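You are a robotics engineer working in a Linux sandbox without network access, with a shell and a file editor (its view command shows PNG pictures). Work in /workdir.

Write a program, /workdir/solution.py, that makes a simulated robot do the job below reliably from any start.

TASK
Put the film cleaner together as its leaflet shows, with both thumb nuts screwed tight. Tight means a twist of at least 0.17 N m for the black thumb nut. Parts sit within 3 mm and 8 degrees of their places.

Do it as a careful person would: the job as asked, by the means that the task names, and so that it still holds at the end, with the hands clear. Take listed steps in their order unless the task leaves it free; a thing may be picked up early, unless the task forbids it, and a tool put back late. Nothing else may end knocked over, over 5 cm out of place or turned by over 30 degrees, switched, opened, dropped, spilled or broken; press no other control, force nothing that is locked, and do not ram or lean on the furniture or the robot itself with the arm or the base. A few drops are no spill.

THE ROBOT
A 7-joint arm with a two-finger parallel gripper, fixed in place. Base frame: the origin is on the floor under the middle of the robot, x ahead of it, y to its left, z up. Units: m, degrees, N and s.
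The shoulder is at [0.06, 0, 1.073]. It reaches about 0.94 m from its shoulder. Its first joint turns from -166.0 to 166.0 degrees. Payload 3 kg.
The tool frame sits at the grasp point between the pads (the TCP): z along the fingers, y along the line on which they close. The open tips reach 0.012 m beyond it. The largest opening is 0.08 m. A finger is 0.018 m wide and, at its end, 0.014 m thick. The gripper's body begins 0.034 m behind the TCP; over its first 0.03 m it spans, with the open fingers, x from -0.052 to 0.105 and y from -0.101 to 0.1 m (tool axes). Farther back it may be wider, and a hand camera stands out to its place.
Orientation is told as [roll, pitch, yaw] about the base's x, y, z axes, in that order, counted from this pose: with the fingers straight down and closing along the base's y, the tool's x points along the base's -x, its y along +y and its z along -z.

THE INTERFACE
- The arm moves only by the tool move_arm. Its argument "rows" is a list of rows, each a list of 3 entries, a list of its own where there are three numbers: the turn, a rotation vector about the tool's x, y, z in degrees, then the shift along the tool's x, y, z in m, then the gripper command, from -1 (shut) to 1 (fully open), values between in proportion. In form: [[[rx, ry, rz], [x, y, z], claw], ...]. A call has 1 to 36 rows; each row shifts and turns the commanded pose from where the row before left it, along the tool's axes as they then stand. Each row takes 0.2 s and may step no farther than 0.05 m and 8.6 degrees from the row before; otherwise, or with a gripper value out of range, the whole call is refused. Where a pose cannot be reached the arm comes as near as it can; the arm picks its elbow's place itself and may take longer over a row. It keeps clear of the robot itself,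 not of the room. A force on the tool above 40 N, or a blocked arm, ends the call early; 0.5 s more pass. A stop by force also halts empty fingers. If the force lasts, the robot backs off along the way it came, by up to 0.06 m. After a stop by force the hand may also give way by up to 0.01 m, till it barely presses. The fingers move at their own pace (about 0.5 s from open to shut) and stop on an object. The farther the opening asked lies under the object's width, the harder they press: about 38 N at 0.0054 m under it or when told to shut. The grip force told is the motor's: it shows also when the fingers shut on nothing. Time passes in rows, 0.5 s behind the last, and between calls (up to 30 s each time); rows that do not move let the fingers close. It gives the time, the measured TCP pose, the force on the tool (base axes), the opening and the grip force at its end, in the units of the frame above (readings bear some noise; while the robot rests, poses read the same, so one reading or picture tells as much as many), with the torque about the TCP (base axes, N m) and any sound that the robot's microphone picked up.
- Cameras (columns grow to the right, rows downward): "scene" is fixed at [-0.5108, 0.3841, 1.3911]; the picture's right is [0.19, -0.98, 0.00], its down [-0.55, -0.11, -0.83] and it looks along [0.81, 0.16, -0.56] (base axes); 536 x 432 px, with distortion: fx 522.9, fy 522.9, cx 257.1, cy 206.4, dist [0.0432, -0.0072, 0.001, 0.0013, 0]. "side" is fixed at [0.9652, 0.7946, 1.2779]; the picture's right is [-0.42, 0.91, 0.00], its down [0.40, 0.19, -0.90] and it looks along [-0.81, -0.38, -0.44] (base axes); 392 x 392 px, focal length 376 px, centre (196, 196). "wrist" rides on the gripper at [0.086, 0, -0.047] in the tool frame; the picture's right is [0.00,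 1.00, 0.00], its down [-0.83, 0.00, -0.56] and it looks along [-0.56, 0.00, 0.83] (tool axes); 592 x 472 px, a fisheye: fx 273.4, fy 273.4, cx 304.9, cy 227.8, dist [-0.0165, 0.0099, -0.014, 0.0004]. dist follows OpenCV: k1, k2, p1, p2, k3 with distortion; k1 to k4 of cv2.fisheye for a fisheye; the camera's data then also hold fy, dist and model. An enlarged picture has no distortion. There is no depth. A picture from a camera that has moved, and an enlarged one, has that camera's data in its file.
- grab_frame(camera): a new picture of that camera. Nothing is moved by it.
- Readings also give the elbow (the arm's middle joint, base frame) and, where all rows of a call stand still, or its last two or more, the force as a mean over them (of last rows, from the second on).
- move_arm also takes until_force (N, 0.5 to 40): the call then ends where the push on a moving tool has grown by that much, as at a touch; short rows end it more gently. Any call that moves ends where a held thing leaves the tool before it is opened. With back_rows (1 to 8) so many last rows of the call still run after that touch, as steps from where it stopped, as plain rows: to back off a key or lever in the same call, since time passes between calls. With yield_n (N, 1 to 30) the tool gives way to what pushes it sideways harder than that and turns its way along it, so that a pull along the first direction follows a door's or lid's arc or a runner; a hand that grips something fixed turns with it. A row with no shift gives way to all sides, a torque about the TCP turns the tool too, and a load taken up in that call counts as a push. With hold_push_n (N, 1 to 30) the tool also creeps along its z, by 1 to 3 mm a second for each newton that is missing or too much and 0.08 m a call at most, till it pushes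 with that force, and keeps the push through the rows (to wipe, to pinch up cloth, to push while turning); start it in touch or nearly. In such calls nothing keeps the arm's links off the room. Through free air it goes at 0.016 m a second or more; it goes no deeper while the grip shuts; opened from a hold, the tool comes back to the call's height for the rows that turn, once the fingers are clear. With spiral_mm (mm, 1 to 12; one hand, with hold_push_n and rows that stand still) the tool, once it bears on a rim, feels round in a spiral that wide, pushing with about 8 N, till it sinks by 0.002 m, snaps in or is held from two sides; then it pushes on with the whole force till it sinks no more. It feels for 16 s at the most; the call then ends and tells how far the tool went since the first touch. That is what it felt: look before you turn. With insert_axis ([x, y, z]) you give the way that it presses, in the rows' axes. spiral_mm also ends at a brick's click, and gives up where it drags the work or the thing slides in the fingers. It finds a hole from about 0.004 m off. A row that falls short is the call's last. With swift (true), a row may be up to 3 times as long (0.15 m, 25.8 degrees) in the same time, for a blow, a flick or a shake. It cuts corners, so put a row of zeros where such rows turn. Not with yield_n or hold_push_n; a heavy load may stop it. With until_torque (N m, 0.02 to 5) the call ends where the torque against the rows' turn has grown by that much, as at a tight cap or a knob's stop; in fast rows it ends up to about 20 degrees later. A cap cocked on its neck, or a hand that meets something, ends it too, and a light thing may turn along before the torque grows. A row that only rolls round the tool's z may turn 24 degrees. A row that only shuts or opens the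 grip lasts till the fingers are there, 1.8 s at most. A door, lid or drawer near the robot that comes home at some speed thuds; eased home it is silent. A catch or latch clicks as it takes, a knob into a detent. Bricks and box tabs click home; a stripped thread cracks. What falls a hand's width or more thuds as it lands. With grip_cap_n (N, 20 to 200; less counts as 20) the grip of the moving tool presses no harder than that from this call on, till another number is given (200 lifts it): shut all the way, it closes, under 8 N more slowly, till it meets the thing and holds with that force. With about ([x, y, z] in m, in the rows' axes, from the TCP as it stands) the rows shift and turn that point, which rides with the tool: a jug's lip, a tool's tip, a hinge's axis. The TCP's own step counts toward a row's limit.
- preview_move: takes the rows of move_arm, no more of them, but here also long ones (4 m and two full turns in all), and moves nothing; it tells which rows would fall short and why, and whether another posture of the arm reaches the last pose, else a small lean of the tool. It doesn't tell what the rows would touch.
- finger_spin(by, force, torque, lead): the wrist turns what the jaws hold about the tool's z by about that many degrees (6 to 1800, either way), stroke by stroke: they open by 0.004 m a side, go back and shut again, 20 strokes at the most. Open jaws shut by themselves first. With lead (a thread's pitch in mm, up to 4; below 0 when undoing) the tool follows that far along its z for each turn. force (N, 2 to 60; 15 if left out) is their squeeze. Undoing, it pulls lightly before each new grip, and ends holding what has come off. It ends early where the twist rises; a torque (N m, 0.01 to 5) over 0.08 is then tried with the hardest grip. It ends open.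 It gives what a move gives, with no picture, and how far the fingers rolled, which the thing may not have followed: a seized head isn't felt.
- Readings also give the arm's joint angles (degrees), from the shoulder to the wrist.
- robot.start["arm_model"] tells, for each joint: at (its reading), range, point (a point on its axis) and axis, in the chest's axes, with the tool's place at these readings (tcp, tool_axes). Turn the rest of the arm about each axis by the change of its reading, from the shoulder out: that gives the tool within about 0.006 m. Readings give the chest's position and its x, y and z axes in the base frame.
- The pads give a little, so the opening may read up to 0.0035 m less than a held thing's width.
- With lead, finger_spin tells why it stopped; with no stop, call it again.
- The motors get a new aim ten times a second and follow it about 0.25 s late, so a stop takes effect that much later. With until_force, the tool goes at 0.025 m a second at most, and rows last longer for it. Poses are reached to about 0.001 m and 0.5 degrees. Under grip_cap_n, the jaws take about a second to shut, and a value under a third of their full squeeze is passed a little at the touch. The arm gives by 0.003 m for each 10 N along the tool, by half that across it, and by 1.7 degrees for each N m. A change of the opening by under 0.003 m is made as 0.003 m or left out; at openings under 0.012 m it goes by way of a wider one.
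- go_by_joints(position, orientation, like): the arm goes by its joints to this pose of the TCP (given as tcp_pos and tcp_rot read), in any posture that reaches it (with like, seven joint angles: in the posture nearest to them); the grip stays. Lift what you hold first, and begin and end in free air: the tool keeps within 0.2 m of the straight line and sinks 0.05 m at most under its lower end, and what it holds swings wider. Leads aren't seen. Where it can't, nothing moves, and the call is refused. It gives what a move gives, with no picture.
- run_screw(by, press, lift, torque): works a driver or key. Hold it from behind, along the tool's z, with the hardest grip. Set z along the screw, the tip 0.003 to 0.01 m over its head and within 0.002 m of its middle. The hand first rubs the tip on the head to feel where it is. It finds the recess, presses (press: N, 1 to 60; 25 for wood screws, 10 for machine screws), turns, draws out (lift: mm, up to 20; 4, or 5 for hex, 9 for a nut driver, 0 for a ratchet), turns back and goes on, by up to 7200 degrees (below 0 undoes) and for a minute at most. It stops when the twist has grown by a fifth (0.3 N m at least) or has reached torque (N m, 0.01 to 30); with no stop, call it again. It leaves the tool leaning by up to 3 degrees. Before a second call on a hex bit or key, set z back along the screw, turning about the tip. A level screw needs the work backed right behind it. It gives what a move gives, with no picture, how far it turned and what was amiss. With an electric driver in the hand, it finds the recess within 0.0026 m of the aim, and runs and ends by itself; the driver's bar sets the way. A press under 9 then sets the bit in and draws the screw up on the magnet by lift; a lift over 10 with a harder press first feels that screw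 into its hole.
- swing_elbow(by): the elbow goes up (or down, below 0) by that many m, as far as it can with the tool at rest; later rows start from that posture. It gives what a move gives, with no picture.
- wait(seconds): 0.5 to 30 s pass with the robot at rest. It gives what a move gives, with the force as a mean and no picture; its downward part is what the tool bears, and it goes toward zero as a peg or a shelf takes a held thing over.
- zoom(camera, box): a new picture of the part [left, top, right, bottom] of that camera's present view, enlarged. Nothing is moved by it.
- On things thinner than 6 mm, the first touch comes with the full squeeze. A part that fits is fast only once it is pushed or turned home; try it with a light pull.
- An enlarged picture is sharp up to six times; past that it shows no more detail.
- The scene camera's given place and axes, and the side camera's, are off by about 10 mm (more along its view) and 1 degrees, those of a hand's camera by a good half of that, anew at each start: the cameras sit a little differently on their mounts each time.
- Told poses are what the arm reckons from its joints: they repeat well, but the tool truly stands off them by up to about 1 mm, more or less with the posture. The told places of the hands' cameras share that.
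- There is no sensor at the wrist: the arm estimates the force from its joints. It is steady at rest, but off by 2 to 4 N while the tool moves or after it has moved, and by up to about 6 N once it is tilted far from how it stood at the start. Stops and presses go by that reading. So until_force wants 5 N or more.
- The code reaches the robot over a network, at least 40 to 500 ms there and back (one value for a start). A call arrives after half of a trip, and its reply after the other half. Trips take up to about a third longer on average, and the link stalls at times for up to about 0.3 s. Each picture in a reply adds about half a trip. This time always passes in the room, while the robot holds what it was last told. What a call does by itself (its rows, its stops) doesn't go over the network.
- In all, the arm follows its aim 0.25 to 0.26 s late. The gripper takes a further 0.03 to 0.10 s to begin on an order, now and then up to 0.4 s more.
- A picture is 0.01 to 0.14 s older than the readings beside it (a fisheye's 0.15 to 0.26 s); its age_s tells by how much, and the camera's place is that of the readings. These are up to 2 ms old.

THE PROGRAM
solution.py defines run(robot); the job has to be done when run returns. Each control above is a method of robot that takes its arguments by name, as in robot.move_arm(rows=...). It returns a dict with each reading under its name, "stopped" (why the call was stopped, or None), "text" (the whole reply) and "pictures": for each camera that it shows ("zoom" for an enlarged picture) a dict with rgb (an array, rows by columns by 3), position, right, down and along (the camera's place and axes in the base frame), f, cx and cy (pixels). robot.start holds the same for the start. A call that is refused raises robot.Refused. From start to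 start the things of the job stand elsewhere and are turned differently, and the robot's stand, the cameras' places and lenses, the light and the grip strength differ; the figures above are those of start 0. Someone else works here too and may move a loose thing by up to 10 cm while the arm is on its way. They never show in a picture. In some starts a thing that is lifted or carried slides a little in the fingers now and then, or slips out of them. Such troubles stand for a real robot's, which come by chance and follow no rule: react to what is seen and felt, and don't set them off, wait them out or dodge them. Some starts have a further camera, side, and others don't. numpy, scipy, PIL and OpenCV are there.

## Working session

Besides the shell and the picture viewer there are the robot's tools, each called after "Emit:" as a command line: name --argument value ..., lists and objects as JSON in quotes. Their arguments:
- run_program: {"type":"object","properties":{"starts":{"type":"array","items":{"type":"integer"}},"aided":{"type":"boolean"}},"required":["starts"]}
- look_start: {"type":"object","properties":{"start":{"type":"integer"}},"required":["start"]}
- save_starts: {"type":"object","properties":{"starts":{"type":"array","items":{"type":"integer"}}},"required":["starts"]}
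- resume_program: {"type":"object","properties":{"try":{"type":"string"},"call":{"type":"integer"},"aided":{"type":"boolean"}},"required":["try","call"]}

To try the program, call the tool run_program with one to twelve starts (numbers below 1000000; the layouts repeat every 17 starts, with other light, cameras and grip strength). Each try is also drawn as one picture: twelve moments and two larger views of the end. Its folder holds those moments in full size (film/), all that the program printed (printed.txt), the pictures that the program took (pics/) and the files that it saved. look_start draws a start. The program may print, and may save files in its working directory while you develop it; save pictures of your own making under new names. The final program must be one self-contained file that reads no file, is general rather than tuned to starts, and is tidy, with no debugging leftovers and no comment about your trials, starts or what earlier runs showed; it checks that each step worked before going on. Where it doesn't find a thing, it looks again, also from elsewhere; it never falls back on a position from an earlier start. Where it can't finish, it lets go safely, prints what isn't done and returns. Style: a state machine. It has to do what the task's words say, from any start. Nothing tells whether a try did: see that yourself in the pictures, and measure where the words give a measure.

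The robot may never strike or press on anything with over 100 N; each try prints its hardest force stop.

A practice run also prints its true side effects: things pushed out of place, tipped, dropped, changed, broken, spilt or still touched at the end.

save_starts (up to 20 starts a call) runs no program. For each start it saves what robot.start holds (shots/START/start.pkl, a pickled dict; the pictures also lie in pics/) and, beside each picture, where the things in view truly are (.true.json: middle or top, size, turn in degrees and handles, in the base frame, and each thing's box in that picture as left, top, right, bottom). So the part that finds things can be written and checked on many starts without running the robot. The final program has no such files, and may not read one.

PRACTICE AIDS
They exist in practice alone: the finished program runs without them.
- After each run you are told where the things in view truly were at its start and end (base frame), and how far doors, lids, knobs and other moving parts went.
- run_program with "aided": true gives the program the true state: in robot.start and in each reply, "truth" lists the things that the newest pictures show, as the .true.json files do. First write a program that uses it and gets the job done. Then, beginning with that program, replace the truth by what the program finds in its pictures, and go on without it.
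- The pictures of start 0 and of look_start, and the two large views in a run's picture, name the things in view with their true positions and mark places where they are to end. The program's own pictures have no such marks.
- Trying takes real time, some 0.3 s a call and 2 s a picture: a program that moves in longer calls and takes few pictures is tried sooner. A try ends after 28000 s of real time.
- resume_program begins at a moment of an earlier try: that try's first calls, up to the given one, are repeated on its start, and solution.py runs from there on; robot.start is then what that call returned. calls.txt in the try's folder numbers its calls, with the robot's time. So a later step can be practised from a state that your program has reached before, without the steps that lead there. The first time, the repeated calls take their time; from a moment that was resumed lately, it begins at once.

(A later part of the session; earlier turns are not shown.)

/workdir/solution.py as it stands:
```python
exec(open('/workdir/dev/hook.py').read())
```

```bash
cd /workdir; cat src/g_job.py; cat dev/hook.py dev/r.py
```

```text
# ---------------------------------------------------------------- the job

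class State(enum.Enum):
    FIND_FRAME = enum.auto()
    CALIBRATE = enum.auto()
    SURVEY = enum.auto()
    PLAN = enum.auto()
    EXAMINE = enum.auto()
    APPROACH = enum.auto()
    GRIP = enum.auto()
    SET_DOWN = enum.auto()
    SEAT = enum.auto()
    START_THREAD = enum.auto()
    TIGHTEN = enum.auto()
    CHECK_SEAT = enum.auto()
    RECOVER = enum.auto()
    FINAL_CHECK = enum.auto()
    GIVE_UP = enum.auto()
    END = enum.auto()


FULL_SQUEEZE = 200
LEAST_TWIST, TWIST, MOST_TWIST = 0.19, 0.24, 0.30
MOST_SETBACKS, MOST_PLANS = 14, 20

# Where the camera goes to look over the bench, and what it faces there (x and y on the frame).
LOOKOUTS = [((-0.06, -0.12), (-0.02, 0.0)), ((0.30, -0.12), (0.28, -0.04)),
            ((0.29, 0.13), (0.30, 0.13)), ((0.0, 0.13), (0.02, 0.10))]
MORE_LOOKOUTS = [((-0.16, 0.05), (-0.05, 0.04)), ((0.12, 0.0), (0.10, 0.04)), ((0.10, -0.20), (0.06, -0.05)),
                 ((0.40, 0.05), (0.34, 0.15)), ((0.16, 0.20), (0.10, 0.10))]


class Job:
    """The state machine. Each state is the method of its name, and returns the next state."""

    def __init__(self, robot):
        self.robot, self.arm = robot, Arm(robot)
        self.camera = Camera(robot, self.arm)
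        self.frame = self.leaflet = None
        self.seated, self.loose, self.examined = [], [], []
        self.task = None        # what is being picked up, and how
        self.held = None        # the part in the fingers, posed in the tool's frame
        self.target = None      # the part to examine, or the nut to tighten
        self.offered = False    # whether a part may have reached its seat since the last check
        self.tight = False      # whether the present nut has stopped the wrist's twist
        self.failed = []        # poses of the tool at which a grasp went wrong
        self.setbacks = self.plans = self.fumbles = 0
        self.dice = np.random.default_rng(0)

    def run(self):
        state = State.FIND_FRAME
        while state is not State.END:
            try:
                state = getattr(self, state.name.lower())()
            except (Setback, self.robot.Refused) as trouble:
                print(f"{state.name.lower().replace('_', ' ')}: {trouble}")
                self.setbacks += 1
                state = State.RECOVER if self.setbacks <= MOST_SETBACKS else State.GIVE_UP

    # ------------------------------------------------------------ helpers

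    @property
    def step(self):
        return STEPS[len(self.seated)]

    def others(self, part=None):
        return [other for other in self.seated + self.loose if other is not part]

    def fixtures(self):
        fixed = [(shape, self.frame) for shape in (FRAME, FITTINGS, NEIGHBOURS)]
        return fixed + [(LEAFLET, self.frame @ shift(0.08, 0.2) if self.leaflet is None else self.leaflet)]

    def space(self, without=None):
        return Space(self.arm, self.frame, self.fixtures() + bodies(self.others(without)))

    def hidden(self, without=None):
        return hider(self.fixtures() + bodies(self.others(without)))

    def travel(self, goal):
        gap = self.arm.gap if self.held else max(self.arm.gap, 0.04 * (1 + self.arm.claw))
        self.arm.go(*self.space().route(self.arm.pose, goal, gap, self.held), stride=0.03 if self.held else 0.04)

    def look_from(self, eye, target):
        """Brings the camera near the eye. Returns whether there is a way to."""
        pose = self.space().lookout(eye, target, self.camera.mount)
        if pose is not None:
            self.travel(pose)
        return pose is not None

    def look_around(self, points, hidden, count=2):
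        """Enlarged pictures of some points from different sides."""
        target, space, options = points.mean(axis=0), self.space(), []
        turned = self.dice.uniform(0, 45) if self.setbacks else 0.0
        for azimuth in np.arange(0, 360, 45) + turned:
            eye = target + self.frame[:3, :3] @ turn(Z, azimuth)[:3, 0] * 0.2
            eye[2] = max(space.top + 0.24, target[2] + 0.16)
            pose = space.lookout(eye, target, self.camera.mount)
            if pose is not None:
                seen = 1 - hidden(Sight(pose, self.camera.mount, self.arm.gap), points).mean()
                options.append((seen - 0.2 * distance(pose, self.arm.pose), pose, unit(apply(pose, self.camera.mount[:3, 3]) - target)))
        views, sides = [], []
        while options and len(views) < count:
            best = max(options, key=lambda option: option[0] - sum(max(0.0, option[2] @ side - 0.5) for side in sides))
            options = [option for option in options if option is not best]
            self.travel(best[1])
            views.append(self.camera.close(points))
            sides.append(best[2])
        if not views:
            raise Setback("there is no place to look from")
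        return views

    def replace(self, part, better):
        self.loose = [better if other is part else other for other in self.loose]

    def holding(self):
        return self.arm.claw == -1 and self.arm.gap > 0.003

    def see_held(self, extra=()):
        """Measures how the part sits in the fingers. Returns the picture."""
        if not self.holding():
            raise Setback("the fingers are empty")
        kind, tool = self.held.kind, self.arm.pose
        view = self.camera.close(np.vstack([apply(tool @ self.held.pose, kind.shape.hull), *extra]))
        find = find_held(view, self.held, tool, self.hidden())
        if find.score < 0.2:
            raise Setback(f"the {kind.name} is not seen in the fingers")
        self.held = Part(kind, inverse(tool) @ find.part.pose)
        return view

    def lower(self, goal, force):
        """Goes down till a goal or a touch. Returns how far above the goal it ended."""
        if self.arm.pose[2, 3] - goal[2, 3] > 0.006:
            self.arm.follow([raised(goal, 0.005)], 0.005, until_force=force)
        if self.arm.pose[2, 3] - goal[2, 3] < 0.006:
            self.arm.follow([goal], 0.0015, until_force=force)
        if not self.holding():
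            raise Setback("the part has left the fingers")
        return self.arm.pose[2, 3] - goal[2, 3]

    def let_go(self):
        self.held = None
        self.arm.open_to(self.task.grasp.width + RELEASE_PLAY)
        self.arm.send(self.arm.still())

    def withdraw(self):
        self.arm.go(backed(self.arm.pose, 0.02), stride=0.007)
        self.arm.go(backed(self.arm.pose, 0.03), stride=0.02)

    def off_seat(self, views, step, before):
        """The part at a step's seat, and how far (m) and how askew (degrees) it is from that seat."""
        frame, _, _ = align(views, FRAME, self.frame, hider(bodies(before + [Part(step.kind, self.frame @ step.pose)])),
                            (0.003, 0.002, 0.001, 0.001), (0.001, 0.001, 0.001, 0.1, 0.1, 0.2))
        seat, hidden = frame @ step.pose, hider([(FRAME, frame)] + bodies(before))
        guesses = [raised(seat, up) @ turn(Z, yaw) for up in (0.0, 0.005, 0.01)
                   for yaw in ((0, 15) if step.kind is NUT else (0,))]
        find = best_of(match(views, Part(step.kind, pose), hidden, (0.004, 0.003, 0.002, 0.001, 0.001),
                             (0.003, 0.003, 0.004, 4, 4, 10 if step.kind is NUT else 4)) for pose in guesses)
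        offset = inverse(seat) @ find.part.pose
        askew = slant(offset[:3, 2]) if step.kind is NUT else angle_between(offset, np.eye(4))
        return find, offset[:3, 3], askew

    # ------------------------------------------------------------ finding out what is where

    def find_frame(self):
        if self.setbacks:
            yaw = self.arm.split(self.arm.rest_pose)[1] + self.dice.uniform(-45, 45)
            self.arm.go(downward(self.arm.rest_pose[:3, 3] + self.dice.uniform(-0.1, 0.1, 3) * [1, 1, 0], yaw))
        views = [View(self.robot.grab_frame(camera=name)["pictures"][name]) for name in self.robot.start["pictures"]]
        scores, places = zip(*(spot_frame(view, (0, 0), 0.9, 0.004, range(0, 180, 6)) for view in views))
        agreed = [sum(score * (distance(place, other) < 0.07) for score, other in zip(scores, places)) + own
                  for own, place in zip(scores, places)]
        frame = places[int(np.argmax(agreed))]
        if max(scores) < 0.15:
            raise Setback("the frame is not in sight")
        self.frame = frame @ turn(Z, 180 if apply(inverse(frame), self.arm.shoulder)[1] > 0 else 0)
        return State.CALIBRATE

    def calibrate(self):
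        self.arm.open_to(0.08)
        wides, closes = [], []
        for eye, target in (((0.0, -0.10, 0.36), (0.0, -0.02, 0.0)), ((0.15, 0.02, 0.33), (0.12, 0.04, 0.0))):
            if not self.look_from(apply(self.frame, eye), apply(self.frame, target)):
                raise Setback("there is no place to look from")
            wides.append(self.camera.wide())
            if len(wides) == 1:
                yaws = heading(self.frame[:3, 0]) + np.arange(-12, 12.1, 1.5)
                score, self.frame = spot_frame(wides[0], self.frame[:2, 3], 0.25, 0.002, yaws)
                if score < 0.2:
                    raise Setback("the frame is not where it seemed to be")
        for yaw in (180, 90, 0):
            self.travel(self.frame @ downward([0.0, 0.0, 0.22], yaw))
            wides.append(self.camera.wide())
            closes.append(self.camera.close(apply(self.frame, FRAME.hull)))
        self.arm.open_to(0.04)
        fingers = self.camera.close(apply(self.arm.pose, FingerEdges(0.04).points))
        self.arm.open_to(0.08)
        frame, support = self.camera.calibrate(self.frame, wides, closes, fingers)
        if support < 0.3:
            self.camera.mount = self.camera.told_mount
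            raise Setback("the pictures of the frame do not agree")
        self.frame = frame
        self.camera.learn_bench(wides[0], frame)
        return State.SURVEY

    def survey(self):
        self.arm.open_to(0.08)
        views = []
        for lookouts in (LOOKOUTS, MORE_LOOKOUTS):
            for eye, target in lookouts:
                eye = np.r_[eye + self.dice.uniform(-0.03, 0.03, 2) * bool(self.setbacks), 0.33]
                if self.look_from(apply(self.frame, eye), apply(self.frame, [*target, 0.0])):
                    views.append(self.camera.wide())
            if self.leaflet is None:
                leaflet, contrast = find_leaflet(views, self.frame)
                if contrast < 0.15:
                    raise Setback("the leaflet is not in sight")
                self.leaflet = leaflet
            self.loose, self.examined = find_parts(views, self.frame, self.leaflet, self.seated), []
            if len(self.loose) + len(self.seated) == len(STEPS):
                break
        if not any(part.kind is self.step.kind for part in self.loose):
            raise Setback(f"no {self.step.kind.name} is in sight")
        return State.PLAN

    def in_the_way(self, part):
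        """Whether a loose part blocks the present step, or would be shut in by it."""
        step = Part(self.step.kind, self.frame @ self.step.pose)
        x, y, z = apply(inverse(self.frame), part.pose[:3, 3])
        if abs(x) > 0.22 or abs(y) > 0.17:
            return False
        alone = Space(self.arm, self.frame, bodies([part]))
        if z > 0.05 or any(alone.room(step.kind.shape, raised(step.pose, up)) < 0.003 for up in (0.0, 0.015, 0.03)):
            return True
        if step.kind in SMALL:
            return False
        spaces = (Space(self.arm, self.frame, self.fixtures() + bodies(self.seated + more)) for more in ([step], []))
        costs = (min((grasp.cost for grasp in itertools.islice(space.grasps(part), 3)), default=99) for space in spaces)
        later = next(costs)
        return later > 4 and later > next(costs) + 2.5

    def topmost(self, part):
        """The part itself or, if it is covered, the loose part that lies on it."""
        for other in self.others(part)[len(self.seated):]:
            alone = Space(self.arm, self.frame, bodies([other]))
            if other.pose[2, 3] > part.pose[2, 3] and \
                    any(alone.room(part.kind.shape, raised(part.pose, up)) < -0.0025 for up in (0.006, 0.011, 0.018, 0.028)):
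                return self.topmost(other)
        return part

    def plan(self):
        self.plans += 1
        if self.plans > MOST_PLANS:
            return State.GIVE_UP
        wanted = [part for part in self.loose if part.kind is self.step.kind]
        for part in wanted:
            if part.kind is NUT and distance(part.pose, self.frame @ self.step.pose) < 0.009:
                self.target = part
                return State.TIGHTEN
        blockers = [part for part in self.loose if self.in_the_way(part)]
        neighbours = [part for part in self.loose if any(distance(part.pose, other.pose) < 0.13 for other in blockers or wanted)]
        for choices in (blockers, wanted, neighbours):
            tasks = []
            for part in map(self.topmost, choices):
                if part.kind in SMALL and not any(part is other for other in self.examined):
                    self.target, self.plans = part, self.plans - 1
                    return State.EXAMINE
                seats = part.kind is self.step.kind and (choices is not blockers or len(blockers) == 1 and part is blockers[0])
                tasks.append(self.space(part).task(part, self.step if seats else None, self.failed))
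            if any(tasks):
                self.task = min(filter(None, tasks), key=lambda task: task.cost)
                return State.APPROACH
        raise Setback(f"there is no way to take the {self.step.kind.name}")

    def examine(self):
        part, hidden = self.target, self.hidden(self.target)
        views = self.look_around(apply(part.pose, part.kind.core), hidden)
        find = find_lie(views, part, hidden, self.space(part).floating)
        if find.score < 0.35:
            raise Setback(f"the {part.kind.name} is not where it was")
        self.replace(part, find.part)
        self.examined.append(find.part)
        return State.PLAN

    # ------------------------------------------------------------ moving a part

    def approach(self):
        part, grasp = self.task.part, self.task.grasp
        self.arm.open_to(grasp.gap)
        self.travel(backed(part.pose @ grasp.hold, FIRST_LOOK))
        hidden, views, found = self.hidden(part), [], part
        for back in (FIRST_LOOK, LAST_LOOK):
            self.arm.go(backed(found.pose @ grasp.hold, back), stride=0.02)
            views.append(self.camera.close(apply(found.pose, part.kind.shape.hull)))
            found = match(views, part, hidden, (0.006, 0.004, 0.003, 0.002, 0.001, 0.001, 0.0007),
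                          (0.003, 0.003, 0.001, 1.5, 1.5, 4)).part
            newest = match(views[-1:], found, hidden, (0.001,), (0.0003, 0.0003, 0.0003, 0.3, 0.3, 0.3))
            if newest.score < 0.3 or distance(found.pose, part.pose) > 0.012:
< truncated lines 300-337 >
...l, 6)
        self.let_go()
        self.loose.append(Part(kind, placing.pose))
        self.withdraw()
        return State.SURVEY

    def seat(self):
        step, width, near = self.step, self.task.grasp.width, None
        seat = apply(self.frame @ step.pose, step.kind.shape.hull)
        for attempt in range(4):
            placing = self.space().seating(step, inverse(self.held.pose), width, near)
            if placing is None:
                return State.SET_DOWN
            near = raised(placing.pose, placing.entry) @ inverse(self.held.pose)
            if attempt == 0:
                self.travel(raised(near, 0.008))
            else:
                self.arm.go(raised(near, 0.004), stride=0.01)
            before = self.held.pose
            view = self.see_held([seat])
            if distance(before, self.held.pose) > 0.003 or angle_between(before, self.held.pose) > 4:
                continue
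            load = Part(step.kind, self.arm.pose @ self.held.pose)
            frame, _, _ = align([view], FRAME, self.frame, hider(bodies(self.others() + [load])),
                                (0.002, 0.0015, 0.001, 0.0007), (0.0006, 0.0006, 0.0003, 0.02, 0.02, 0.05))
            tool = frame @ inverse(self.frame) @ placing.pose @ inverse(self.held.pose)
            self.offered = True
            self.arm.go(raised(tool, placing.entry), stride=0.005)
            if step.kind is NUT:
                self.lower(raised(tool, 0.005), 5)
                return State.START_THREAD
            if self.lower(raised(tool, -0.0003), 12) < 0.0035:
                self.let_go()
                self.withdraw()
                return State.CHECK_SEAT
            self.arm.go(raised(tool, placing.entry), stride=0.006)
        raise Setback(f"the {step.kind.name} does not go in")

    def start_thread(self):
        """Feels the nut onto its stud, turns it back till it lies true, and gives it a first turn."""
        arm, seat = self.arm, self.frame @ self.step.pose
        arm.send(arm.still(6), hold_push_n=6, spiral_mm=2)
        if not self.holding():
            raise Setback("the nut has left the fingers")
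        offset = apply(inverse(seat), (arm.pose @ self.held.pose)[:3, 3])
        if offset[2] > 0.0085 or np.hypot(*offset[:2]) > 0.004:
            arm.go(raised(arm.pose, 0.02), stride=0.005)
            raise Setback("the nut did not find its stud")
        about = [*self.held.pose[:2, 3].tolist(), 0.0]
        for degrees, count in ((-7.5, 16), (7.5, 34)):
            arm.send([[[0.0, 0.0, degrees], [0.0, 0.0, 0.0], -1.0]] * count, hold_push_n=5, about=about)
        self.target = Part(NUT, arm.pose @ self.held.pose)
        self.let_go()
        return State.TIGHTEN

    def tighten(self):
        """Spins the nut down till the twist stops it, then once more with a greater twist."""
        arm, seat = self.arm, self.frame @ self.step.pose
        tool = downward([*self.target.pose[:2, 3], seat[2, 3] + 0.009], arm.split(arm.pose)[1] + arm.off_centre(arm.pose))
        arm.open_to(0.036)
        if distance(arm.pose, tool) > 0.012:
            self.travel(raised(tool, 0.025))
            arm.go(tool, stride=0.004, until_force=8)
        for turns in range(10):
            arm.go(shift(*(tool - arm.pose)[:3, 3] * Z) @ arm.pose if turns else tool, stride=0.004)
            stopped = arm.spin(360, TWIST if turns < 8 else LEAST_TWIST)
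            if stopped:
                break
        self.tight = "twist" in stopped
        if self.tight:
            arm.spin(120, MOST_TWIST)
        arm.open_to(0.036)
        self.withdraw()
        return State.CHECK_SEAT

    def check_seat(self):
        step = self.step
        self.arm.open_to(0.08)
        seat = Part(step.kind, self.frame @ step.pose)
        views = self.look_around(apply(seat.pose, step.kind.core), self.hidden())
        find, offset, askew = self.off_seat(views, step, self.seated)
        self.offered = False
        if find.score > SURE and askew < 7.5 and np.hypot(*offset[:2]) < 0.0022:
            if abs(offset[2]) < 0.002 and (step.kind is not NUT or self.tight):
                self.seated.append(seat)
                self.setbacks, self.plans, self.failed, self.tight = 0, 0, [], False
                return State.SURVEY if len(self.seated) < len(STEPS) else State.FINAL_CHECK
            if step.kind is NUT and offset[2] < 0.008:
                self.target, self.setbacks, self.offered = find.part, self.setbacks + 1, True
                return State.TIGHTEN if self.setbacks <= MOST_SETBACKS else State.GIVE_UP
        print(f"check seat: the {step.kind.name} is not in its place")
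        return State.SURVEY

    # ------------------------------------------------------------ setbacks and the end

    def recover(self):
        """Frees the hand, and finds the state to go on from."""
        if self.camera.bench is None:
            return State.FIND_FRAME
        if self.held and self.holding():
            self.fumbles += 1
            self.arm.follow([raised(self.arm.pose, 0.015)], 0.005, until_force=15)
            if self.fumbles < 5:
                return State.SEAT if self.task.seats and self.fumbles < 2 else State.SET_DOWN
            self.arm.follow([raised(self.arm.pose, self.frame[2, 3] - self.arm.pose[2, 3])], 0.005, until_force=6)
        self.held = None
        if self.arm.claw == -1 and self.arm.gap > 0.003:
            self.arm.open_to(self.arm.gap + RELEASE_PLAY)
        self.arm.follow([backed(self.arm.pose, 0.05)], 0.01)
        self.travel(self.space().climb(self.arm.pose, self.frame[2, 3] + 0.22)[-1])
        return State.CHECK_SEAT if self.offered else State.SURVEY

    def final_check(self):
        """Looks at the whole once more, which also takes the hand clear of it."""
        views = self.look_around(apply(self.frame, FRAME.hull), hider([]), 3)
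        missing = [part.kind.name for part in self.seated if filled(views, part, self.hidden(part)) < 0.3]
        print("Not seen in its place at the last look: " + ", ".join(missing) if missing
              else "The film cleaner is put together, and both thumb nuts are tight.")
        return State.END

    def give_up(self):
        with contextlib.suppress(Setback, self.robot.Refused):
            if self.held and self.holding():
                self.arm.follow([raised(self.arm.pose, self.frame[2, 3] - self.arm.pose[2, 3])], 0.005, until_force=6)
            self.arm.open_to(min(0.08, self.arm.gap + RELEASE_PLAY))
            self.arm.follow([backed(self.arm.pose, 0.05), raised(backed(self.arm.pose, 0.05), 0.08)], 0.01)
        print("Not done: " + ", ".join(step.kind.name for step in STEPS[len(self.seated):]))
        return State.END


def run(robot):
    Job(robot).run()
# development wrapper: logs states, fits and truth; exec'd by solution.py
import glob,pickle,time,os,json
for _f in sorted(glob.glob('/workdir/src/*.py')): exec(compile(open(_f).read(),_f,'exec'))
np.set_printoptions(precision=1,suppress=True,linewidth=200,floatmode='fixed')
NAME={'white adhesive roll':WHITE_ROLL,'blue tacky roll':BLUE_ROLL,'red pressure block':BLOCK,'yellow bridge':BRIDGE,'black thumb nut':NUT}
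LOG=open('log.txt','w'); JOB=None; SNAP=[]
def log(*a): print(f'[{Spy.n:3d} {Spy.t:5.0f}]',*a,file=LOG,flush=True)
class Spy:
    n=0; t=0; truth=None
    def __init__(s,r): s._r=r; s.start=r.start; s.Refused=r.Refused
    def __getattr__(s,name):
        def call(**k):
            r=getattr(s._r,name)(**k); Spy.n+=1; Spy.t=r.get('t',Spy.t)
            if r.get('truth'): Spy.truth=r['truth']
            for p in (r.get('pictures') or {}).values(): p['n']=Spy.n
            if r.get('stopped') or r.get('sound') or name=='finger_spin': log('   >',name,{a:b for a,b in k.items() if a!='rows'},r.get('stopped'),r.get('sound'),r.get('fingers rolled',''),'F',r.get('wrist_force'),'gap',r.get('finger_gap'),'tcp',B(np.array(r['tcp_pos'])) if 'tcp_pos' in r else '')
            return r
        return call
def B(p): return apply(inverse(JOB.frame),p)*1000 if JOB.frame is not None else p
def P(T):
    T=inverse(JOB.frame)@T; return f'{T[:3,3]*1000} yaw {heading(T[:3,0]):.1f} xz {90-slant(T[:3,0]):.1f} tilt {slant(T[:3,2]):.1f}'
def T(T_):
    T_=inverse(JOB.frame)@T_; return f'{T_[:3,3]*1000} z{T_[:3,2]*100} cam {heading(T_[:3,0]):.0f}'
def H(h): return f'{h[:3,3]*1000} rot {np.degrees(Rotation.from_matrix(h[:3,:3]).as_rotvec())}'
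def tr(part):
    c=[t for t in Spy.truth or [] if NAME.get(t['name']) is part.kind]
    if not c: return ''
    t=min(c,key=lambda t:np.linalg.norm(np.array(t['centre'])-part.pose[:3,3]))
    return f"ERR {JOB.frame[:3,:3].T@(part.pose[:3,3]-t['centre'])*1000} dyaw {wrapped(heading(part.pose[:3,0])-t['yaw'],30 if part.kind is NUT else 180):.1f} ttilt {t['tilt']}"
_vi=View.__init__
def _v(s,picture,*a,**k): _vi(s,picture,*a,**k); s.n=picture.get('n',0)
View.__init__=_v
def snap(tag,views,parts,**k):
    SNAP.append(dict(tag=tag,n=Spy.n,views=[(v.n,v.gap) for v in views],parts=[(KINDS.index(p.kind),p.pose) for p in parts],frame=JOB.frame,leaflet=JOB.leaflet,
        mount=JOB.camera.mount,told=JOB.camera.told_mount,tint=JOB.camera.bench_tint,seated=len(JOB.seated),loose=[(KINDS.index(p.kind),p.pose) for p in JOB.loose],truth=Spy.truth,**k))
    pickle.dump(SNAP,open('snap.pkl','wb'))
def wrap(owner,name,after):
    f=owner[name] if isinstance(owner,dict) else getattr(owner,name)
    def g(*a,**k):
        t0=time.process_time(); r=f(*a,**k); after(r,time.process_time()-t0,*a,**k); return r
    owner.__setitem__(name,g) if isinstance(owner,dict) else setattr(owner,name,g)
G=globals(); LAST=[]
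wrap(G,'match',lambda r,dt,views,guess,*a,**k:(LAST.append((r,views,guess)),LAST.__delitem__(slice(0,-40))))
wrap(G,'spot_frame',lambda r,dt,*a:log(f'  spot {r[0]:.2f}',r[1][:2,3]*1000,round(heading(r[1][:3,0])),f'{dt:.1f}s'))
wrap(G,'find_leaflet',lambda r,dt,*a:log(f'  leaflet {r[1]:.2f}',P(r[0]),f'{dt:.1f}s'))
def _fp(r,dt,views,*a):
    log(f'  found {len(r)} in {len(views)} views {dt:.1f}s:',' | '.join(f'{p.kind.colour} {B(p.pose[:3,3]).round().astype(int)}' for p in r)); snap('survey',views,r)
wrap(G,'find_parts',_fp)
def _fl(r,dt,views,part,*a): log(f'  lie {r.score:.2f} rank {rank_of(r.part)}',P(r.part.pose),tr(r.part),f'{dt:.1f}s'); snap('lie',views,[r.part],guess=part.pose)
wrap(G,'find_lie',_fl)
wrap(Camera,'calibrate',lambda r,dt,s,*a:log(f'  calib {r[1]:.2f}',r[0][:3,3]*1000,f'{heading(r[0][:3,0]):.2f} mount',H(inverse(s.told_mount)@s.mount),'shoulder',apply(inverse(r[0]),s.arm.shoulder)*1000,f'{dt:.1f}s'))
def _al(r,dt,views,shape,guess,*a,**k):
    if shape is FRAME: log(f'  frame {r[1]:.2f}',H(inverse(guess)@r[0]))
wrap(G,'align',_al)
_sh=Job.see_held
def _see(s,*a):
    b=s.held.pose; LAST.clear()
    try: return _sh(s,*a)
    finally:
        if LAST:
            p=Part(s.held.kind,s.arm.pose@s.held.pose); snap('held',LAST[0][1],[p],guess=s.arm.pose@b,tool=s.arm.pose)
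            log(f'  held {LAST[0][0].score:.2f}/{max(l[0].score for l in LAST):.2f} n{len(LAST)} moved',(s.held.pose-b)[:3,3]*1000,'rot',b[:3,:3]@rotation_between(b,s.held.pose),'gap',s.arm.gap,s.arm.reading['grip_force'],tr(p))
Job.see_held=_see
def _os(r,dt,s,views,step,before): log(f'  seat {step.kind.colour} {r[0].score:.2f} off',r[1]*1000,f'askew {r[2]:.1f}',tr(r[0].part)); snap('seat',views,[r[0].part])
wrap(Job,'off_seat',_os)
wrap(Job,'lower',lambda r,dt,s,goal,f:log(f'  lowered, {r*1000:.1f} above; err',s.frame[:3,:3].T@(s.arm.pose-goal)[:3,3]*1000,rotation_between(goal,s.arm.pose),'F',s.frame[:3,:3].T@s.arm.force,T(goal)))
def state(name):
    f=getattr(Job,name)
    def g(s):
        log(name.upper(),len(s.seated)); t0=time.process_time(); LAST.clear()
        try: r=f(s)
        except Exception as e: log('  !!',repr(e)); raise
        finally:
            if name=='approach' and len(LAST)>1:
                l=LAST[-2]; log('  near',' '.join(f'{m[0].score:.2f}' for m in LAST),'moved',s.frame[:3,:3].T@(l[0].part.pose-l[2].pose)[:3,3]*1000,f'{angle_between(l[0].part.pose,l[2].pose):.1f}',tr(l[0].part))
                snap('near',l[1],[l[0].part],guess=l[2].pose)
        if name=='plan' and r is State.APPROACH:
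            t=s.task; log(f'  task {t.part.kind.colour} seats={t.seats} cost {t.cost:.1f} play {(t.grasp.gap-t.grasp.width)*1000:.0f} w {t.grasp.width*1000:.0f} hold',t.grasp.hold[:3,3]*1000,'tool',T(t.part.pose@t.grasp.hold),f'{time.process_time()-t0:.1f}s')
        return r
    setattr(Job,name,g)
for _s in State:
    if _s is not State.END: state(_s.name.lower())
def run(robot):
    global JOB
    JOB=Job(Spy(robot)); JOB.run(); log('END cpu',round(time.process_time()))

_fc=Job.final_check
def _final(s):
    f=G['filled']; vals=[]
    G['filled']=lambda *a:(vals.append(f(*a)),vals[-1])[1]
    try: return _fc(s)
    finally: G['filled']=f; log('  final',np.array(vals)*10)
Job.final_check=_final
# offline access to a run: snaps with their views
exec(open('/workdir/dev/data.py').read())
import json,os
np.set_printoptions(precision=1,suppress=True,linewidth=200,floatmode='fixed')
NAME={'white adhesive roll':WHITE_ROLL,'blue tacky roll':BLUE_ROLL,'red pressure block':BLOCK,'yellow bridge':BRIDGE,'black thumb nut':NUT}
class Run:
    def __init__(s,name):
        s.dir=sorted(glob.glob(f'/workdir/runs/{name}*'))[0] if not name.startswith('/') else name
        s.snaps=pickle.load(open(s.dir+'/snap.pkl','rb'))
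        calls=[l.split() for l in open(s.dir+'/calls.txt')]
        ns=[int(c[0]) for c in calls if c[0].isdigit() and len(c)>3 and c[3] in('zoom','grab_frame')]
        fs=[f for f in sorted(glob.glob(s.dir+'/pics/*.png'),key=lambda f:int(os.path.basename(f).split('_')[0])) if not os.path.basename(f).startswith('000')]
        s.files=dict(zip(ns,fs))
    def pic(s,n):
        f=s.files[n]; p=json.load(open(f[:-4]+'.json')); p['rgb']=cv2.imread(f)[...,::-1].copy(); return p
    def snap(s,n,tag=None):
        e=[e for e in s.snaps if e['n']==n and tag in(None,e['tag'])][0]; return Snap(s,e)
    def all(s,tag): return (Snap(s,e) for e in s.snaps if e['tag']==tag)
class Snap:
    def __init__(s,run,e):
        s.__dict__.update(e); s.run=run; s.told_mount=e['told']; s.bench_tint=e['tint']
        s.bench=apply(s.frame,grid((-0.18,0.40),(-0.20,0.20),0.005,[0.0]))
        s.views=[View(run.pic(n),s,g) for n,g in e['views']]
        s.parts=[Part(KINDS[k],p) for k,p in e['parts']]; s.loose=[Part(KINDS[k],p) for k,p in e['loose']]
        s.seated=[Part(st.kind,s.frame@st.pose) for st in STEPS[:e['seated']]]
    def fixtures(s): return [(sh,s.frame) for sh in (FRAME,FITTINGS,NEIGHBOURS)]+[(LEAFLET,s.leaflet)]
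    def hidden(s,near=None): return hider(s.fixtures()+bodies(s.seated+[p for p in s.loose if near is None or distance(p.pose,near)>.014]))
def colourmap(v):
    im=np.zeros(v.rgb.shape,np.float32)
    for c,k in dict(blue=(255,80,0),red=(0,0,255),yellow=(0,220,255),white=(255,255,255),black=(0,200,0)).items(): im+=v.member(c)[...,None]*k
    return np.clip(im,0,255).astype(np.uint8)
```

```bash
cd /workdir; sed -n 240,300p src/g_job.py; cat dev/t_held.py dev/t_fit.py dev/data.py dev/l.sh dev/ed.py; cat dev/t_plan.py dev/w.py
```

```text
        later = next(costs)
        return later > 4 and later > next(costs) + 2.5

    def topmost(self, part):
        """The part itself or, if it is covered, the loose part that lies on it."""
        for other in self.others(part)[len(self.seated):]:
            alone = Space(self.arm, self.frame, bodies([other]))
            if other.pose[2, 3] > part.pose[2, 3] and \
                    any(alone.room(part.kind.shape, raised(part.pose, up)) < -0.0025 for up in (0.006, 0.011, 0.018, 0.028)):
                return self.topmost(other)
        return part

    def plan(self):
        self.plans += 1
        if self.plans > MOST_PLANS:
            return State.GIVE_UP
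        wanted = [part for part in self.loose if part.kind is self.step.kind]
        for part in wanted:
            if part.kind is NUT and distance(part.pose, self.frame @ self.step.pose) < 0.009:
                self.target = part
                return State.TIGHTEN
        blockers = [part for part in self.loose if self.in_the_way(part)]
        neighbours = [part for part in self.loose if any(distance(part.pose, other.pose) < 0.13 for other in blockers or wanted)]
        for choices in (blockers, wanted, neighbours):
            tasks = []
            for part in map(self.topmost, choices):
                if part.kind in SMALL and not any(part is other for other in self.examined):
                    self.target, self.plans = part, self.plans - 1
                    return State.EXAMINE
                seats = part.kind is self.step.kind and (choices is not blockers or len(blockers) == 1 and part is blockers[0])
                tasks.append(self.space(part).task(part, self.step if seats else None, self.failed))
            if any(tasks):
                self.task = min(filter(None, tasks), key=lambda task: task.cost)
                return State.APPROACH
        raise Setback(f"there is no way to take the {self.step.kind.name}")

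    def examine(self):
        part, hidden = self.target, self.hidden(self.target)
        views = self.look_around(apply(part.pose, part.kind.core), hidden)
        find = find_lie(views, part, hidden, self.space(part).floating)
        if find.score < 0.35:
            raise Setback(f"the {part.kind.name} is not where it was")
        self.replace(part, find.part)
        self.examined.append(find.part)
        return State.PLAN

    # ------------------------------------------------------------ moving a part

    def approach(self):
        part, grasp = self.task.part, self.task.grasp
        self.arm.open_to(grasp.gap)
        self.travel(backed(part.pose @ grasp.hold, FIRST_LOOK))
        hidden, views, found = self.hidden(part), [], part
        for back in (FIRST_LOOK, LAST_LOOK):
            self.arm.go(backed(found.pose @ grasp.hold, back), stride=0.02)
            views.append(self.camera.close(apply(found.pose, part.kind.shape.hull)))
            found = match(views, part, hidden, (0.006, 0.004, 0.003, 0.002, 0.001, 0.001, 0.0007),
                          (0.003, 0.003, 0.001, 1.5, 1.5, 4)).part
            newest = match(views[-1:], found, hidden, (0.001,), (0.0003, 0.0003, 0.0003, 0.3, 0.3, 0.3))
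            if newest.score < 0.3 or distance(found.pose, part.pose) > 0.012:
                raise Setback(f"the {part.kind.name} is not where it was")
exec(open('/workdir/dev/r.py').read())
rows=[]
for name in sys.argv[1:]:
 for d in sorted(glob.glob(f'/workdir/runs/{name}')):
  R=Run(d); prev=None
  for e in R.snaps:
    if e['tag']=='near': near=e['parts'][0][1]; first=True
    if e['tag']!='held': continue
    k=KINDS[e['parts'][0][0]]
    if os.environ.get('K') and k.colour not in os.environ['K']: continue
    s=Snap(R,e)
    if first:
        g=inverse(s.tool)@s.guess; n=inverse(s.tool)@near; g[0,3],g[2,3]=n[0,3],n[2,3]
    first=False
    f=find_held(s.views[0],Part(k,g),s.tool,s.hidden()); h=inverse(s.tool)@f.part.pose
    rows.append((k.colour,(h-g)[:3,3]*1000,g[:3,:3]@rotation_between(g,h),f.score,os.path.basename(d),s.n))
for c in ('white','blue','red','yellow','black'):
    r=[x for x in rows if x[0]==c]
    if not r: continue
    d=np.array([x[1] for x in r]); a=np.array([x[2] for x in r]); print(c,len(r),'mean',d.mean(0),'sd',d.std(0),'rot',a.mean(0),a.std(0))
    for x in r:
        if np.hypot(x[1][0],x[1][2])>2.2: print('     ',x[4],x[5],x[1],x[2],f'{x[3]:.2f}')
# t_fit.py TAG RUN... : refits the stored close-ups
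exec(open('/workdir/dev/r.py').read())
tag=sys.argv[1]; rows=[]; ims=[]
for name in sys.argv[2:]:
  for d in sorted(glob.glob(f'/workdir/runs/{name}')):
    R=Run(d); st=pickle.load(open('/workdir/shots/1/start.pkl','rb')); name=os.path.basename(d)
    for s in R.all(tag):
        k=s.parts[0].kind
        if os.environ.get('K') and k.colour not in os.environ['K']: continue
        if os.environ.get('N') and str(s.n) not in os.environ['N'].split(','): continue
        g=s.guess if tag!='seat' else s.parts[0].pose
        ts=[t for t in s.truth if NAME.get(t['name']) is k]
        if not ts: continue
        t=min(ts,key=lambda t:np.linalg.norm(t['centre']-g[:3,3])); t0=time.time()
        hid=s.hidden(g if tag!='held' else None)
        if tag=='lie':
            sp=Space(None,s.frame,s.fixtures()+bodies(s.seated+[p for p in s.loose if distance(p.pose,g)>.014])); f=find_lie(s.views,Part(k,g),hid,sp.floating)
        elif tag=='held': f=find_held(s.views[0],Part(k,inverse(s.tool)@g),s.tool,hid)
        elif tag=='near': f=find_near(s.views,Part(k,g),hid)
        else:
            if len(s.seated)==9: continue
            hid=hider([(FRAME,s.frame)]+bodies(s.seated)); f=find_seated(s.views,k,s.frame@STEPS[len(s.seated)].pose,hid)
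        e=(f.part.pose[:3,3]-t['centre'])*1000; e0=(s.parts[0].pose[:3,3]-t['centre'])*1000
        dt=slant(f.part.pose[:3,2])-t['tilt'] if k not in ROLLS else 0; dy=wrapped(heading(f.part.pose[:3,0])-t['yaw'],30 if k is NUT else 180)
        rows.append((name,s.n,k.colour,f.score,e,e0,dt,dy,time.time()-t0))
        if os.environ.get('N'): ims+=[draw(v,[(k.shape,f.part.pose)],1,hid) for v in s.views]
if ims: mont(ims,4,sc=.6)
for c in ('white','blue','red','yellow','black'):
    r=[x for x in rows if x[2]==c]
    if not r: continue
    sc=np.array([x[3] for x in r]); e=np.array([np.linalg.norm(x[4]) for x in r]); e0=np.array([np.linalg.norm(x[5]) for x in r])
    print(c,len(r),'score%',np.percentile(sc,[0,10,50])*100,'err',np.percentile(e,[50,90,100]),'old',np.percentile(e0,[50,90,100]),f'{np.mean([x[8] for x in r]):.2f}s')
    for x in r:
        if x[3]<.42 or np.linalg.norm(x[4])>2.8 or abs(x[6])>4 or os.environ.get('N'): print('    ',x[0],x[1],f'{x[3]:.2f}',x[4],'old',x[5],f'dtilt {x[6]:.0f} dyaw {x[7]:.0f}')
import pickle,glob,sys,time
for _f in sorted(glob.glob('/workdir/src/*.py')): exec(compile(open(_f).read(),_f,'exec'))
np.set_printoptions(precision=4,suppress=True,linewidth=170)
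def load(i):
    f=glob.glob(f'/workdir/runs/00[78]_start{i}/data.pkl')
    return pickle.load(open(f[0],'rb')) if f else None
def campose(p):
    T=np.eye(4); T[:3]=np.c_[p['right'],p['down'],p['along'],p['position']]; T[:3,:3]=Rotation.from_matrix(T[:3,:3]).as_matrix(); return T
def toolpose(r):
    T=shift(*r['tcp_pos']); T[:3,:3]=Rotation.from_euler('xyz',r['tcp_rot'],degrees=True).as_matrix(); return T@FINGERS_DOWN
def draw(v,items,sc=1,hidden=None):
    im=cv2.resize(np.clip(v.rgb,0,255).astype(np.uint8)[...,::-1],None,fx=sc,fy=sc,interpolation=cv2.INTER_CUBIC).copy()
    for shape,pose in items:
        t=Trace(v,shape,inverse(v.pose)@pose,hidden)
        for p,r in zip(t.pixels,t.rim):
            q=np.round((p+.5)*sc-.5).astype(int); cv2.rectangle(im,tuple(map(int,q)),tuple(map(int,q+(sc>1))),(0,255,0) if r else (255,0,255),-1)
    return im
def mont(ims,n,f='/workdir/pics/a.png',sc=1):
    h=max(i.shape[0] for i in ims); w=max(i.shape[1] for i in ims); W=np.zeros((h*((len(ims)+n-1)//n),w*n,3),np.uint8)
    for j,i in enumerate(ims): W[j//n*h:j//n*h+i.shape[0],j%n*w:j%n*w+i.shape[1]]=i
    cv2.imwrite(f,W if sc==1 else cv2.resize(W,None,fx=sc,fy=sc,interpolation=cv2.INTER_AREA))
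#!/bin/bash
# compact log: l.sh RUNDIR [pattern]
sed -e 's/the force on the tool changed by as much as was asked.*tool got/TOUCH/; s/; the commanded pose is now the measured one//; s/np.float64//g; s/{.by.*lead.: 1.0}//; s/the twist at the wrist rose to the torque asked for/TWIST/; s/ None//g; s/  */ /g' $1/log.txt | grep -v '\] [A-Z_]* [0-9]$' | grep -E "${2:-.}" | cut -c1-${3:-170}
def sub(f,a,b,c=1):
    f='/workdir/src/'+f if '/' not in f else f
    s=open(f).read(); assert s.count(a)>=1,(f,a); assert c==0 or s.count(a)==1,('multiple',f,a); open(f,'w').write(s.replace(a,b))
exec(open('/workdir/dev/w.py').read())
for i in map(int,sys.argv[1:]):
    class R: start=load(i)['start']
    a=Arm(R); F,parts,leaf=world(i); fixed=[(FRAME,F),(FITTINGS,F),(NEIGHBOURS,F),(LEAFLET,leaf)]
    print('== layout',i)
    for n,step in enumerate(STEPS):
        t0=time.time(); res=[]
        for p in [p for p in parts if p.kind is step.kind]:
            sp=Space(a,F,fixed+[(q.kind.shape,q.pose) for q in parts if q is not p])
            t=sp.task(p,step,[])
            if t: res.append((t,sp))
            else: print('  NO TASK',p.kind.name,apply(inverse(F),p.pose[:3,3]))
        if not res: print(n,'FAIL'); continue
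        t,sp=min(res,key=lambda r:r[0].cost); p,g=t.part,t.grasp
        pl=sp.seating(step,g.hold,g.width) if t.seats else sp.setting_down(p.kind,g.hold,g.width,0)
        parts=[q for q in parts if q is not p]; fixed.append((step.kind.shape,F@step.pose)); t1=time.time()
        rt=sp.route(raised(p.pose@g.hold,.02),raised(pl.pose@g.hold,pl.entry),g.width,Part(p.kind,inverse(g.hold)))
        print(n,step.kind.colour,t.seats,f'c={t.cost:.1f} +{(g.gap-g.width)*1000:.0f}',(g.hold[:3,3]*1000).round(),desc(F,p.pose@g.hold),'| put',desc(F,pl.pose@g.hold),f'lev {rt[1][2,3]-.74:.2f} {t1-t0:.1f}s {time.time()-t1:.1f}s')
# offline world: stored surveys with the new View/Camera
exec(open('/workdir/dev/data.py').read())
import json
TM,CAL,SEG=pickle.load(open('/workdir/dev/cal3.pkl','rb'))
NAME={'white adhesive roll':WHITE_ROLL,'blue tacky roll':BLUE_ROLL,'red pressure block':BLOCK,'yellow bridge':BRIDGE,'black thumb nut':NUT}
def truth(i):
    T={}
    for f in glob.glob(f'/workdir/shots/{i}/pics/*.true.json'):
        for t in json.load(open(f))['things']: T[(t['name'],tuple(t['centre']))]=t
    for e in load(i)['D']:
        for t in e['truth'] or []: T[(t['name'],tuple(t['centre']))]=t
    return list(T.values())
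def world(i):
    F=CAL[i][1]; parts=[]; leaf=None
    for t in truth(i):
        if t['name'] in NAME: parts.append(Part(NAME[t['name']],upright(t['centre'],t['yaw'])))
        if t['name']=='film cleaner leaflet': leaf=upright(t['centre'],t['yaw'])@shift(0,-.0965,-.133)
    return F,parts,leaf
class Cam:
    def __init__(s,i,D):
        s.told_mount=TM; s.mount=CAL[i][0].copy(); F=CAL[i][1]
        s.bench=apply(F,corners(np.arange(-.18,.40,.005),np.arange(-.2,.2,.005),[0.]))
        v=View(D['s0']['pic'],s,.08); uv=v.project(s.bench); L=np.log(v.lookup(v.rgb,uv[v.covers(uv)])+8)
        s.bench_tint=np.median(L-L.mean(1,keepdims=True),0)
def views(i):
    D={e['tag']:e for e in load(i)['D']}; c=Cam(i,D)
    return {t:View(e['pic'],c,e['gap']) for t,e in D.items()}
def colourmap(v):
    im=np.zeros(v.rgb.shape,np.float32)
    for c,k in dict(blue=(255,80,0),red=(0,0,255),yellow=(0,220,255),white=(255,255,255),black=(0,200,0)).items(): im+=v.member(c)[...,None]*k
    return np.clip(im,0,255).astype(np.uint8)
def desc(F,T):
    T=inverse(F)@T; return f'p={(T[:3,3]*1000).round()} z={T[:3,2].round(2)} cam={T[:3,0].round(2)}'
```

View /workdir/pics/a.png

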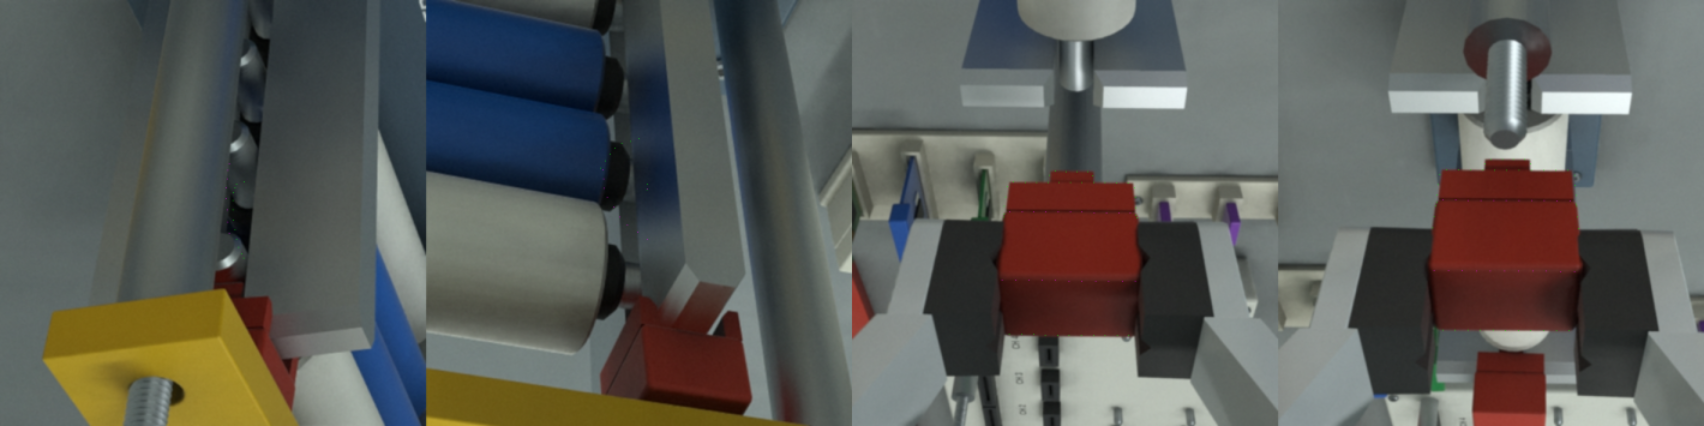

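```bash
cd /workdir; sed -n 300,340p src/g_job.py; export OMP_NUM_THREADS=1 OPENBLAS_NUM_THREADS=1; time python dev/t_held.py '018_*'
```

```text
                raise Setback(f"the {part.kind.name} is not where it was")
        self.replace(part, found)
        self.task = self.task._replace(part=found)
        return State.GRIP

    def grip(self):
        part, grasp = self.task.part, self.task.grasp
        tool = part.pose @ grasp.hold
        tool = raised(tool, max(0.0, 0.001 - self.space().height(planned_hand(grasp.gap), tool)))
        self.failed.append(tool)
        if self.arm.follow([tool], 0.005, until_force=9) and distance(self.arm.pose, tool) > 0.002:
            raise Setback(f"the hand met something on its way to the {part.kind.name}")
        self.arm.shut(FULL_SQUEEZE)
        if not -0.0045 < self.arm.gap - grasp.width < 0.002:
            raise Setback(f"the fingers did not close on the {part.kind.name}")
        self.loose = self.others(part)[len(self.seated):]
        self.held, self.fumbles = Part(part.kind, inverse(grasp.hold)), 0
        try:
            self.see_held()
        except Setback:
            self.held = None
            raise
        self.arm.go(raised(self.arm.pose, 0.025), stride=0.005, until_force=15)
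        self.failed.pop()
        return State.SEAT if self.task.seats else State.SET_DOWN

    def set_down(self):
        kind, width = self.held.kind, self.task.grasp.width
        placing = self.space().setting_down(kind, inverse(self.held.pose), width, 9)
        if placing is None:
            raise Setback(f"there is no place to lay the {kind.name}")
        self.travel(raised(placing.pose, placing.entry) @ inverse(self.held.pose))
        with contextlib.suppress(Setback):
            self.see_held()
        tool = placing.pose @ inverse(self.held.pose)
        tool = raised(tool, max(-0.0005, -self.space().height(planned_hand(width), tool)))
        self.arm.go(raised(tool, placing.entry), stride=0.01)
        self.lower(tool, 6)
        self.let_go()
        self.loose.append(Part(kind, placing.pose))
        self.withdraw()
white 31 mean [-0.2  0.1  0.1] sd [0.8 1.1 0.9] rot [ 0.0 -0.1  0.1] [0.1 1.0 0.4]
      018_start5 188 [ 0.1 -0.5  2.7] [-0.0 -3.1 -0.3] 0.86
      018_start5 192 [-2.2 -1.4  2.4] [ 0.0 -3.5 -0.4] 0.81
blue 39 mean [-0.9 -0.1  0.8] sd [1.2 1.0 1.9] rot [-0.0 -0.5 -0.0] [0.1 1.7 0.4]
      018_start2 77 [-3.0  1.1 -0.4] [ 0.0  0.6 -0.0] 0.96
      018_start5 120 [-2.7 -1.6  3.7] [ 0.0 -2.2 -0.6] 0.86
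      018_start5 123 [-1.2 -1.8  2.9] [-0.0 -1.7 -0.5] 0.87
      018_start6 43 [-5.2 -1.4 11.5] [ -0.1 -10.4   0.1] 0.90
      018_start6 103 [-1.9  1.0  1.2] [-0.0 -0.8 -0.1] 0.88
      018_start6 106 [-2.0 -1.3  1.4] [-0.0 -0.7 -0.0] 0.91
      018_start6 108 [-2.1 -1.2  0.7] [-0.0 -0.7 -0.1] 0.88
red 30 mean [-1.0  0.1  0.4] sd [1.0 1.0 1.2] rot [ 0.2  0.5 -0.1] [0.4 0.8 0.2]
      018_start2 222 [-2.8 -0.6  1.6] [-0.2 -0.1 -0.0] 0.98
      018_start3 186 [-0.2  1.5  3.3] [ 0.2  0.1 -0.1] 1.00
      018_start3 188 [-0.1  1.7  3.1] [ 0.1  1.2 -0.0] 1.00
      018_start6 218 [-3.0 -0.7  0.3] [-0.0  0.2 -0.1] 0.90
      018_start6 256 [-4.3 -1.4  3.7] [-0.0  3.4  0.0] 0.99
      018_start6 258 [-1.6 -1.4  1.8] [0.0 1.0 0.0] 0.91
yellow 21 mean [-0.1  0.0  0.3] sd [0.6 1.0 1.1] rot [-0.1  0.3  0.0] [0.2 1.4 0.3]
      018_start9 265 [0.2 0.6 3.1] [-0.2  4.4 -0.1] 0.93
      018_start9 267 [0.7 0.5 2.2] [-0.3  4.2 -0.1] 0.86
black 32 mean [ 0.2  0.0 -0.4] sd [0.8 0.8 0.7] rot [ 0.0  0.3 -0.0] [0.2 0.4 0.1]
real	0m52.434s
user	0m51.607s
sys	0m0.712s
```

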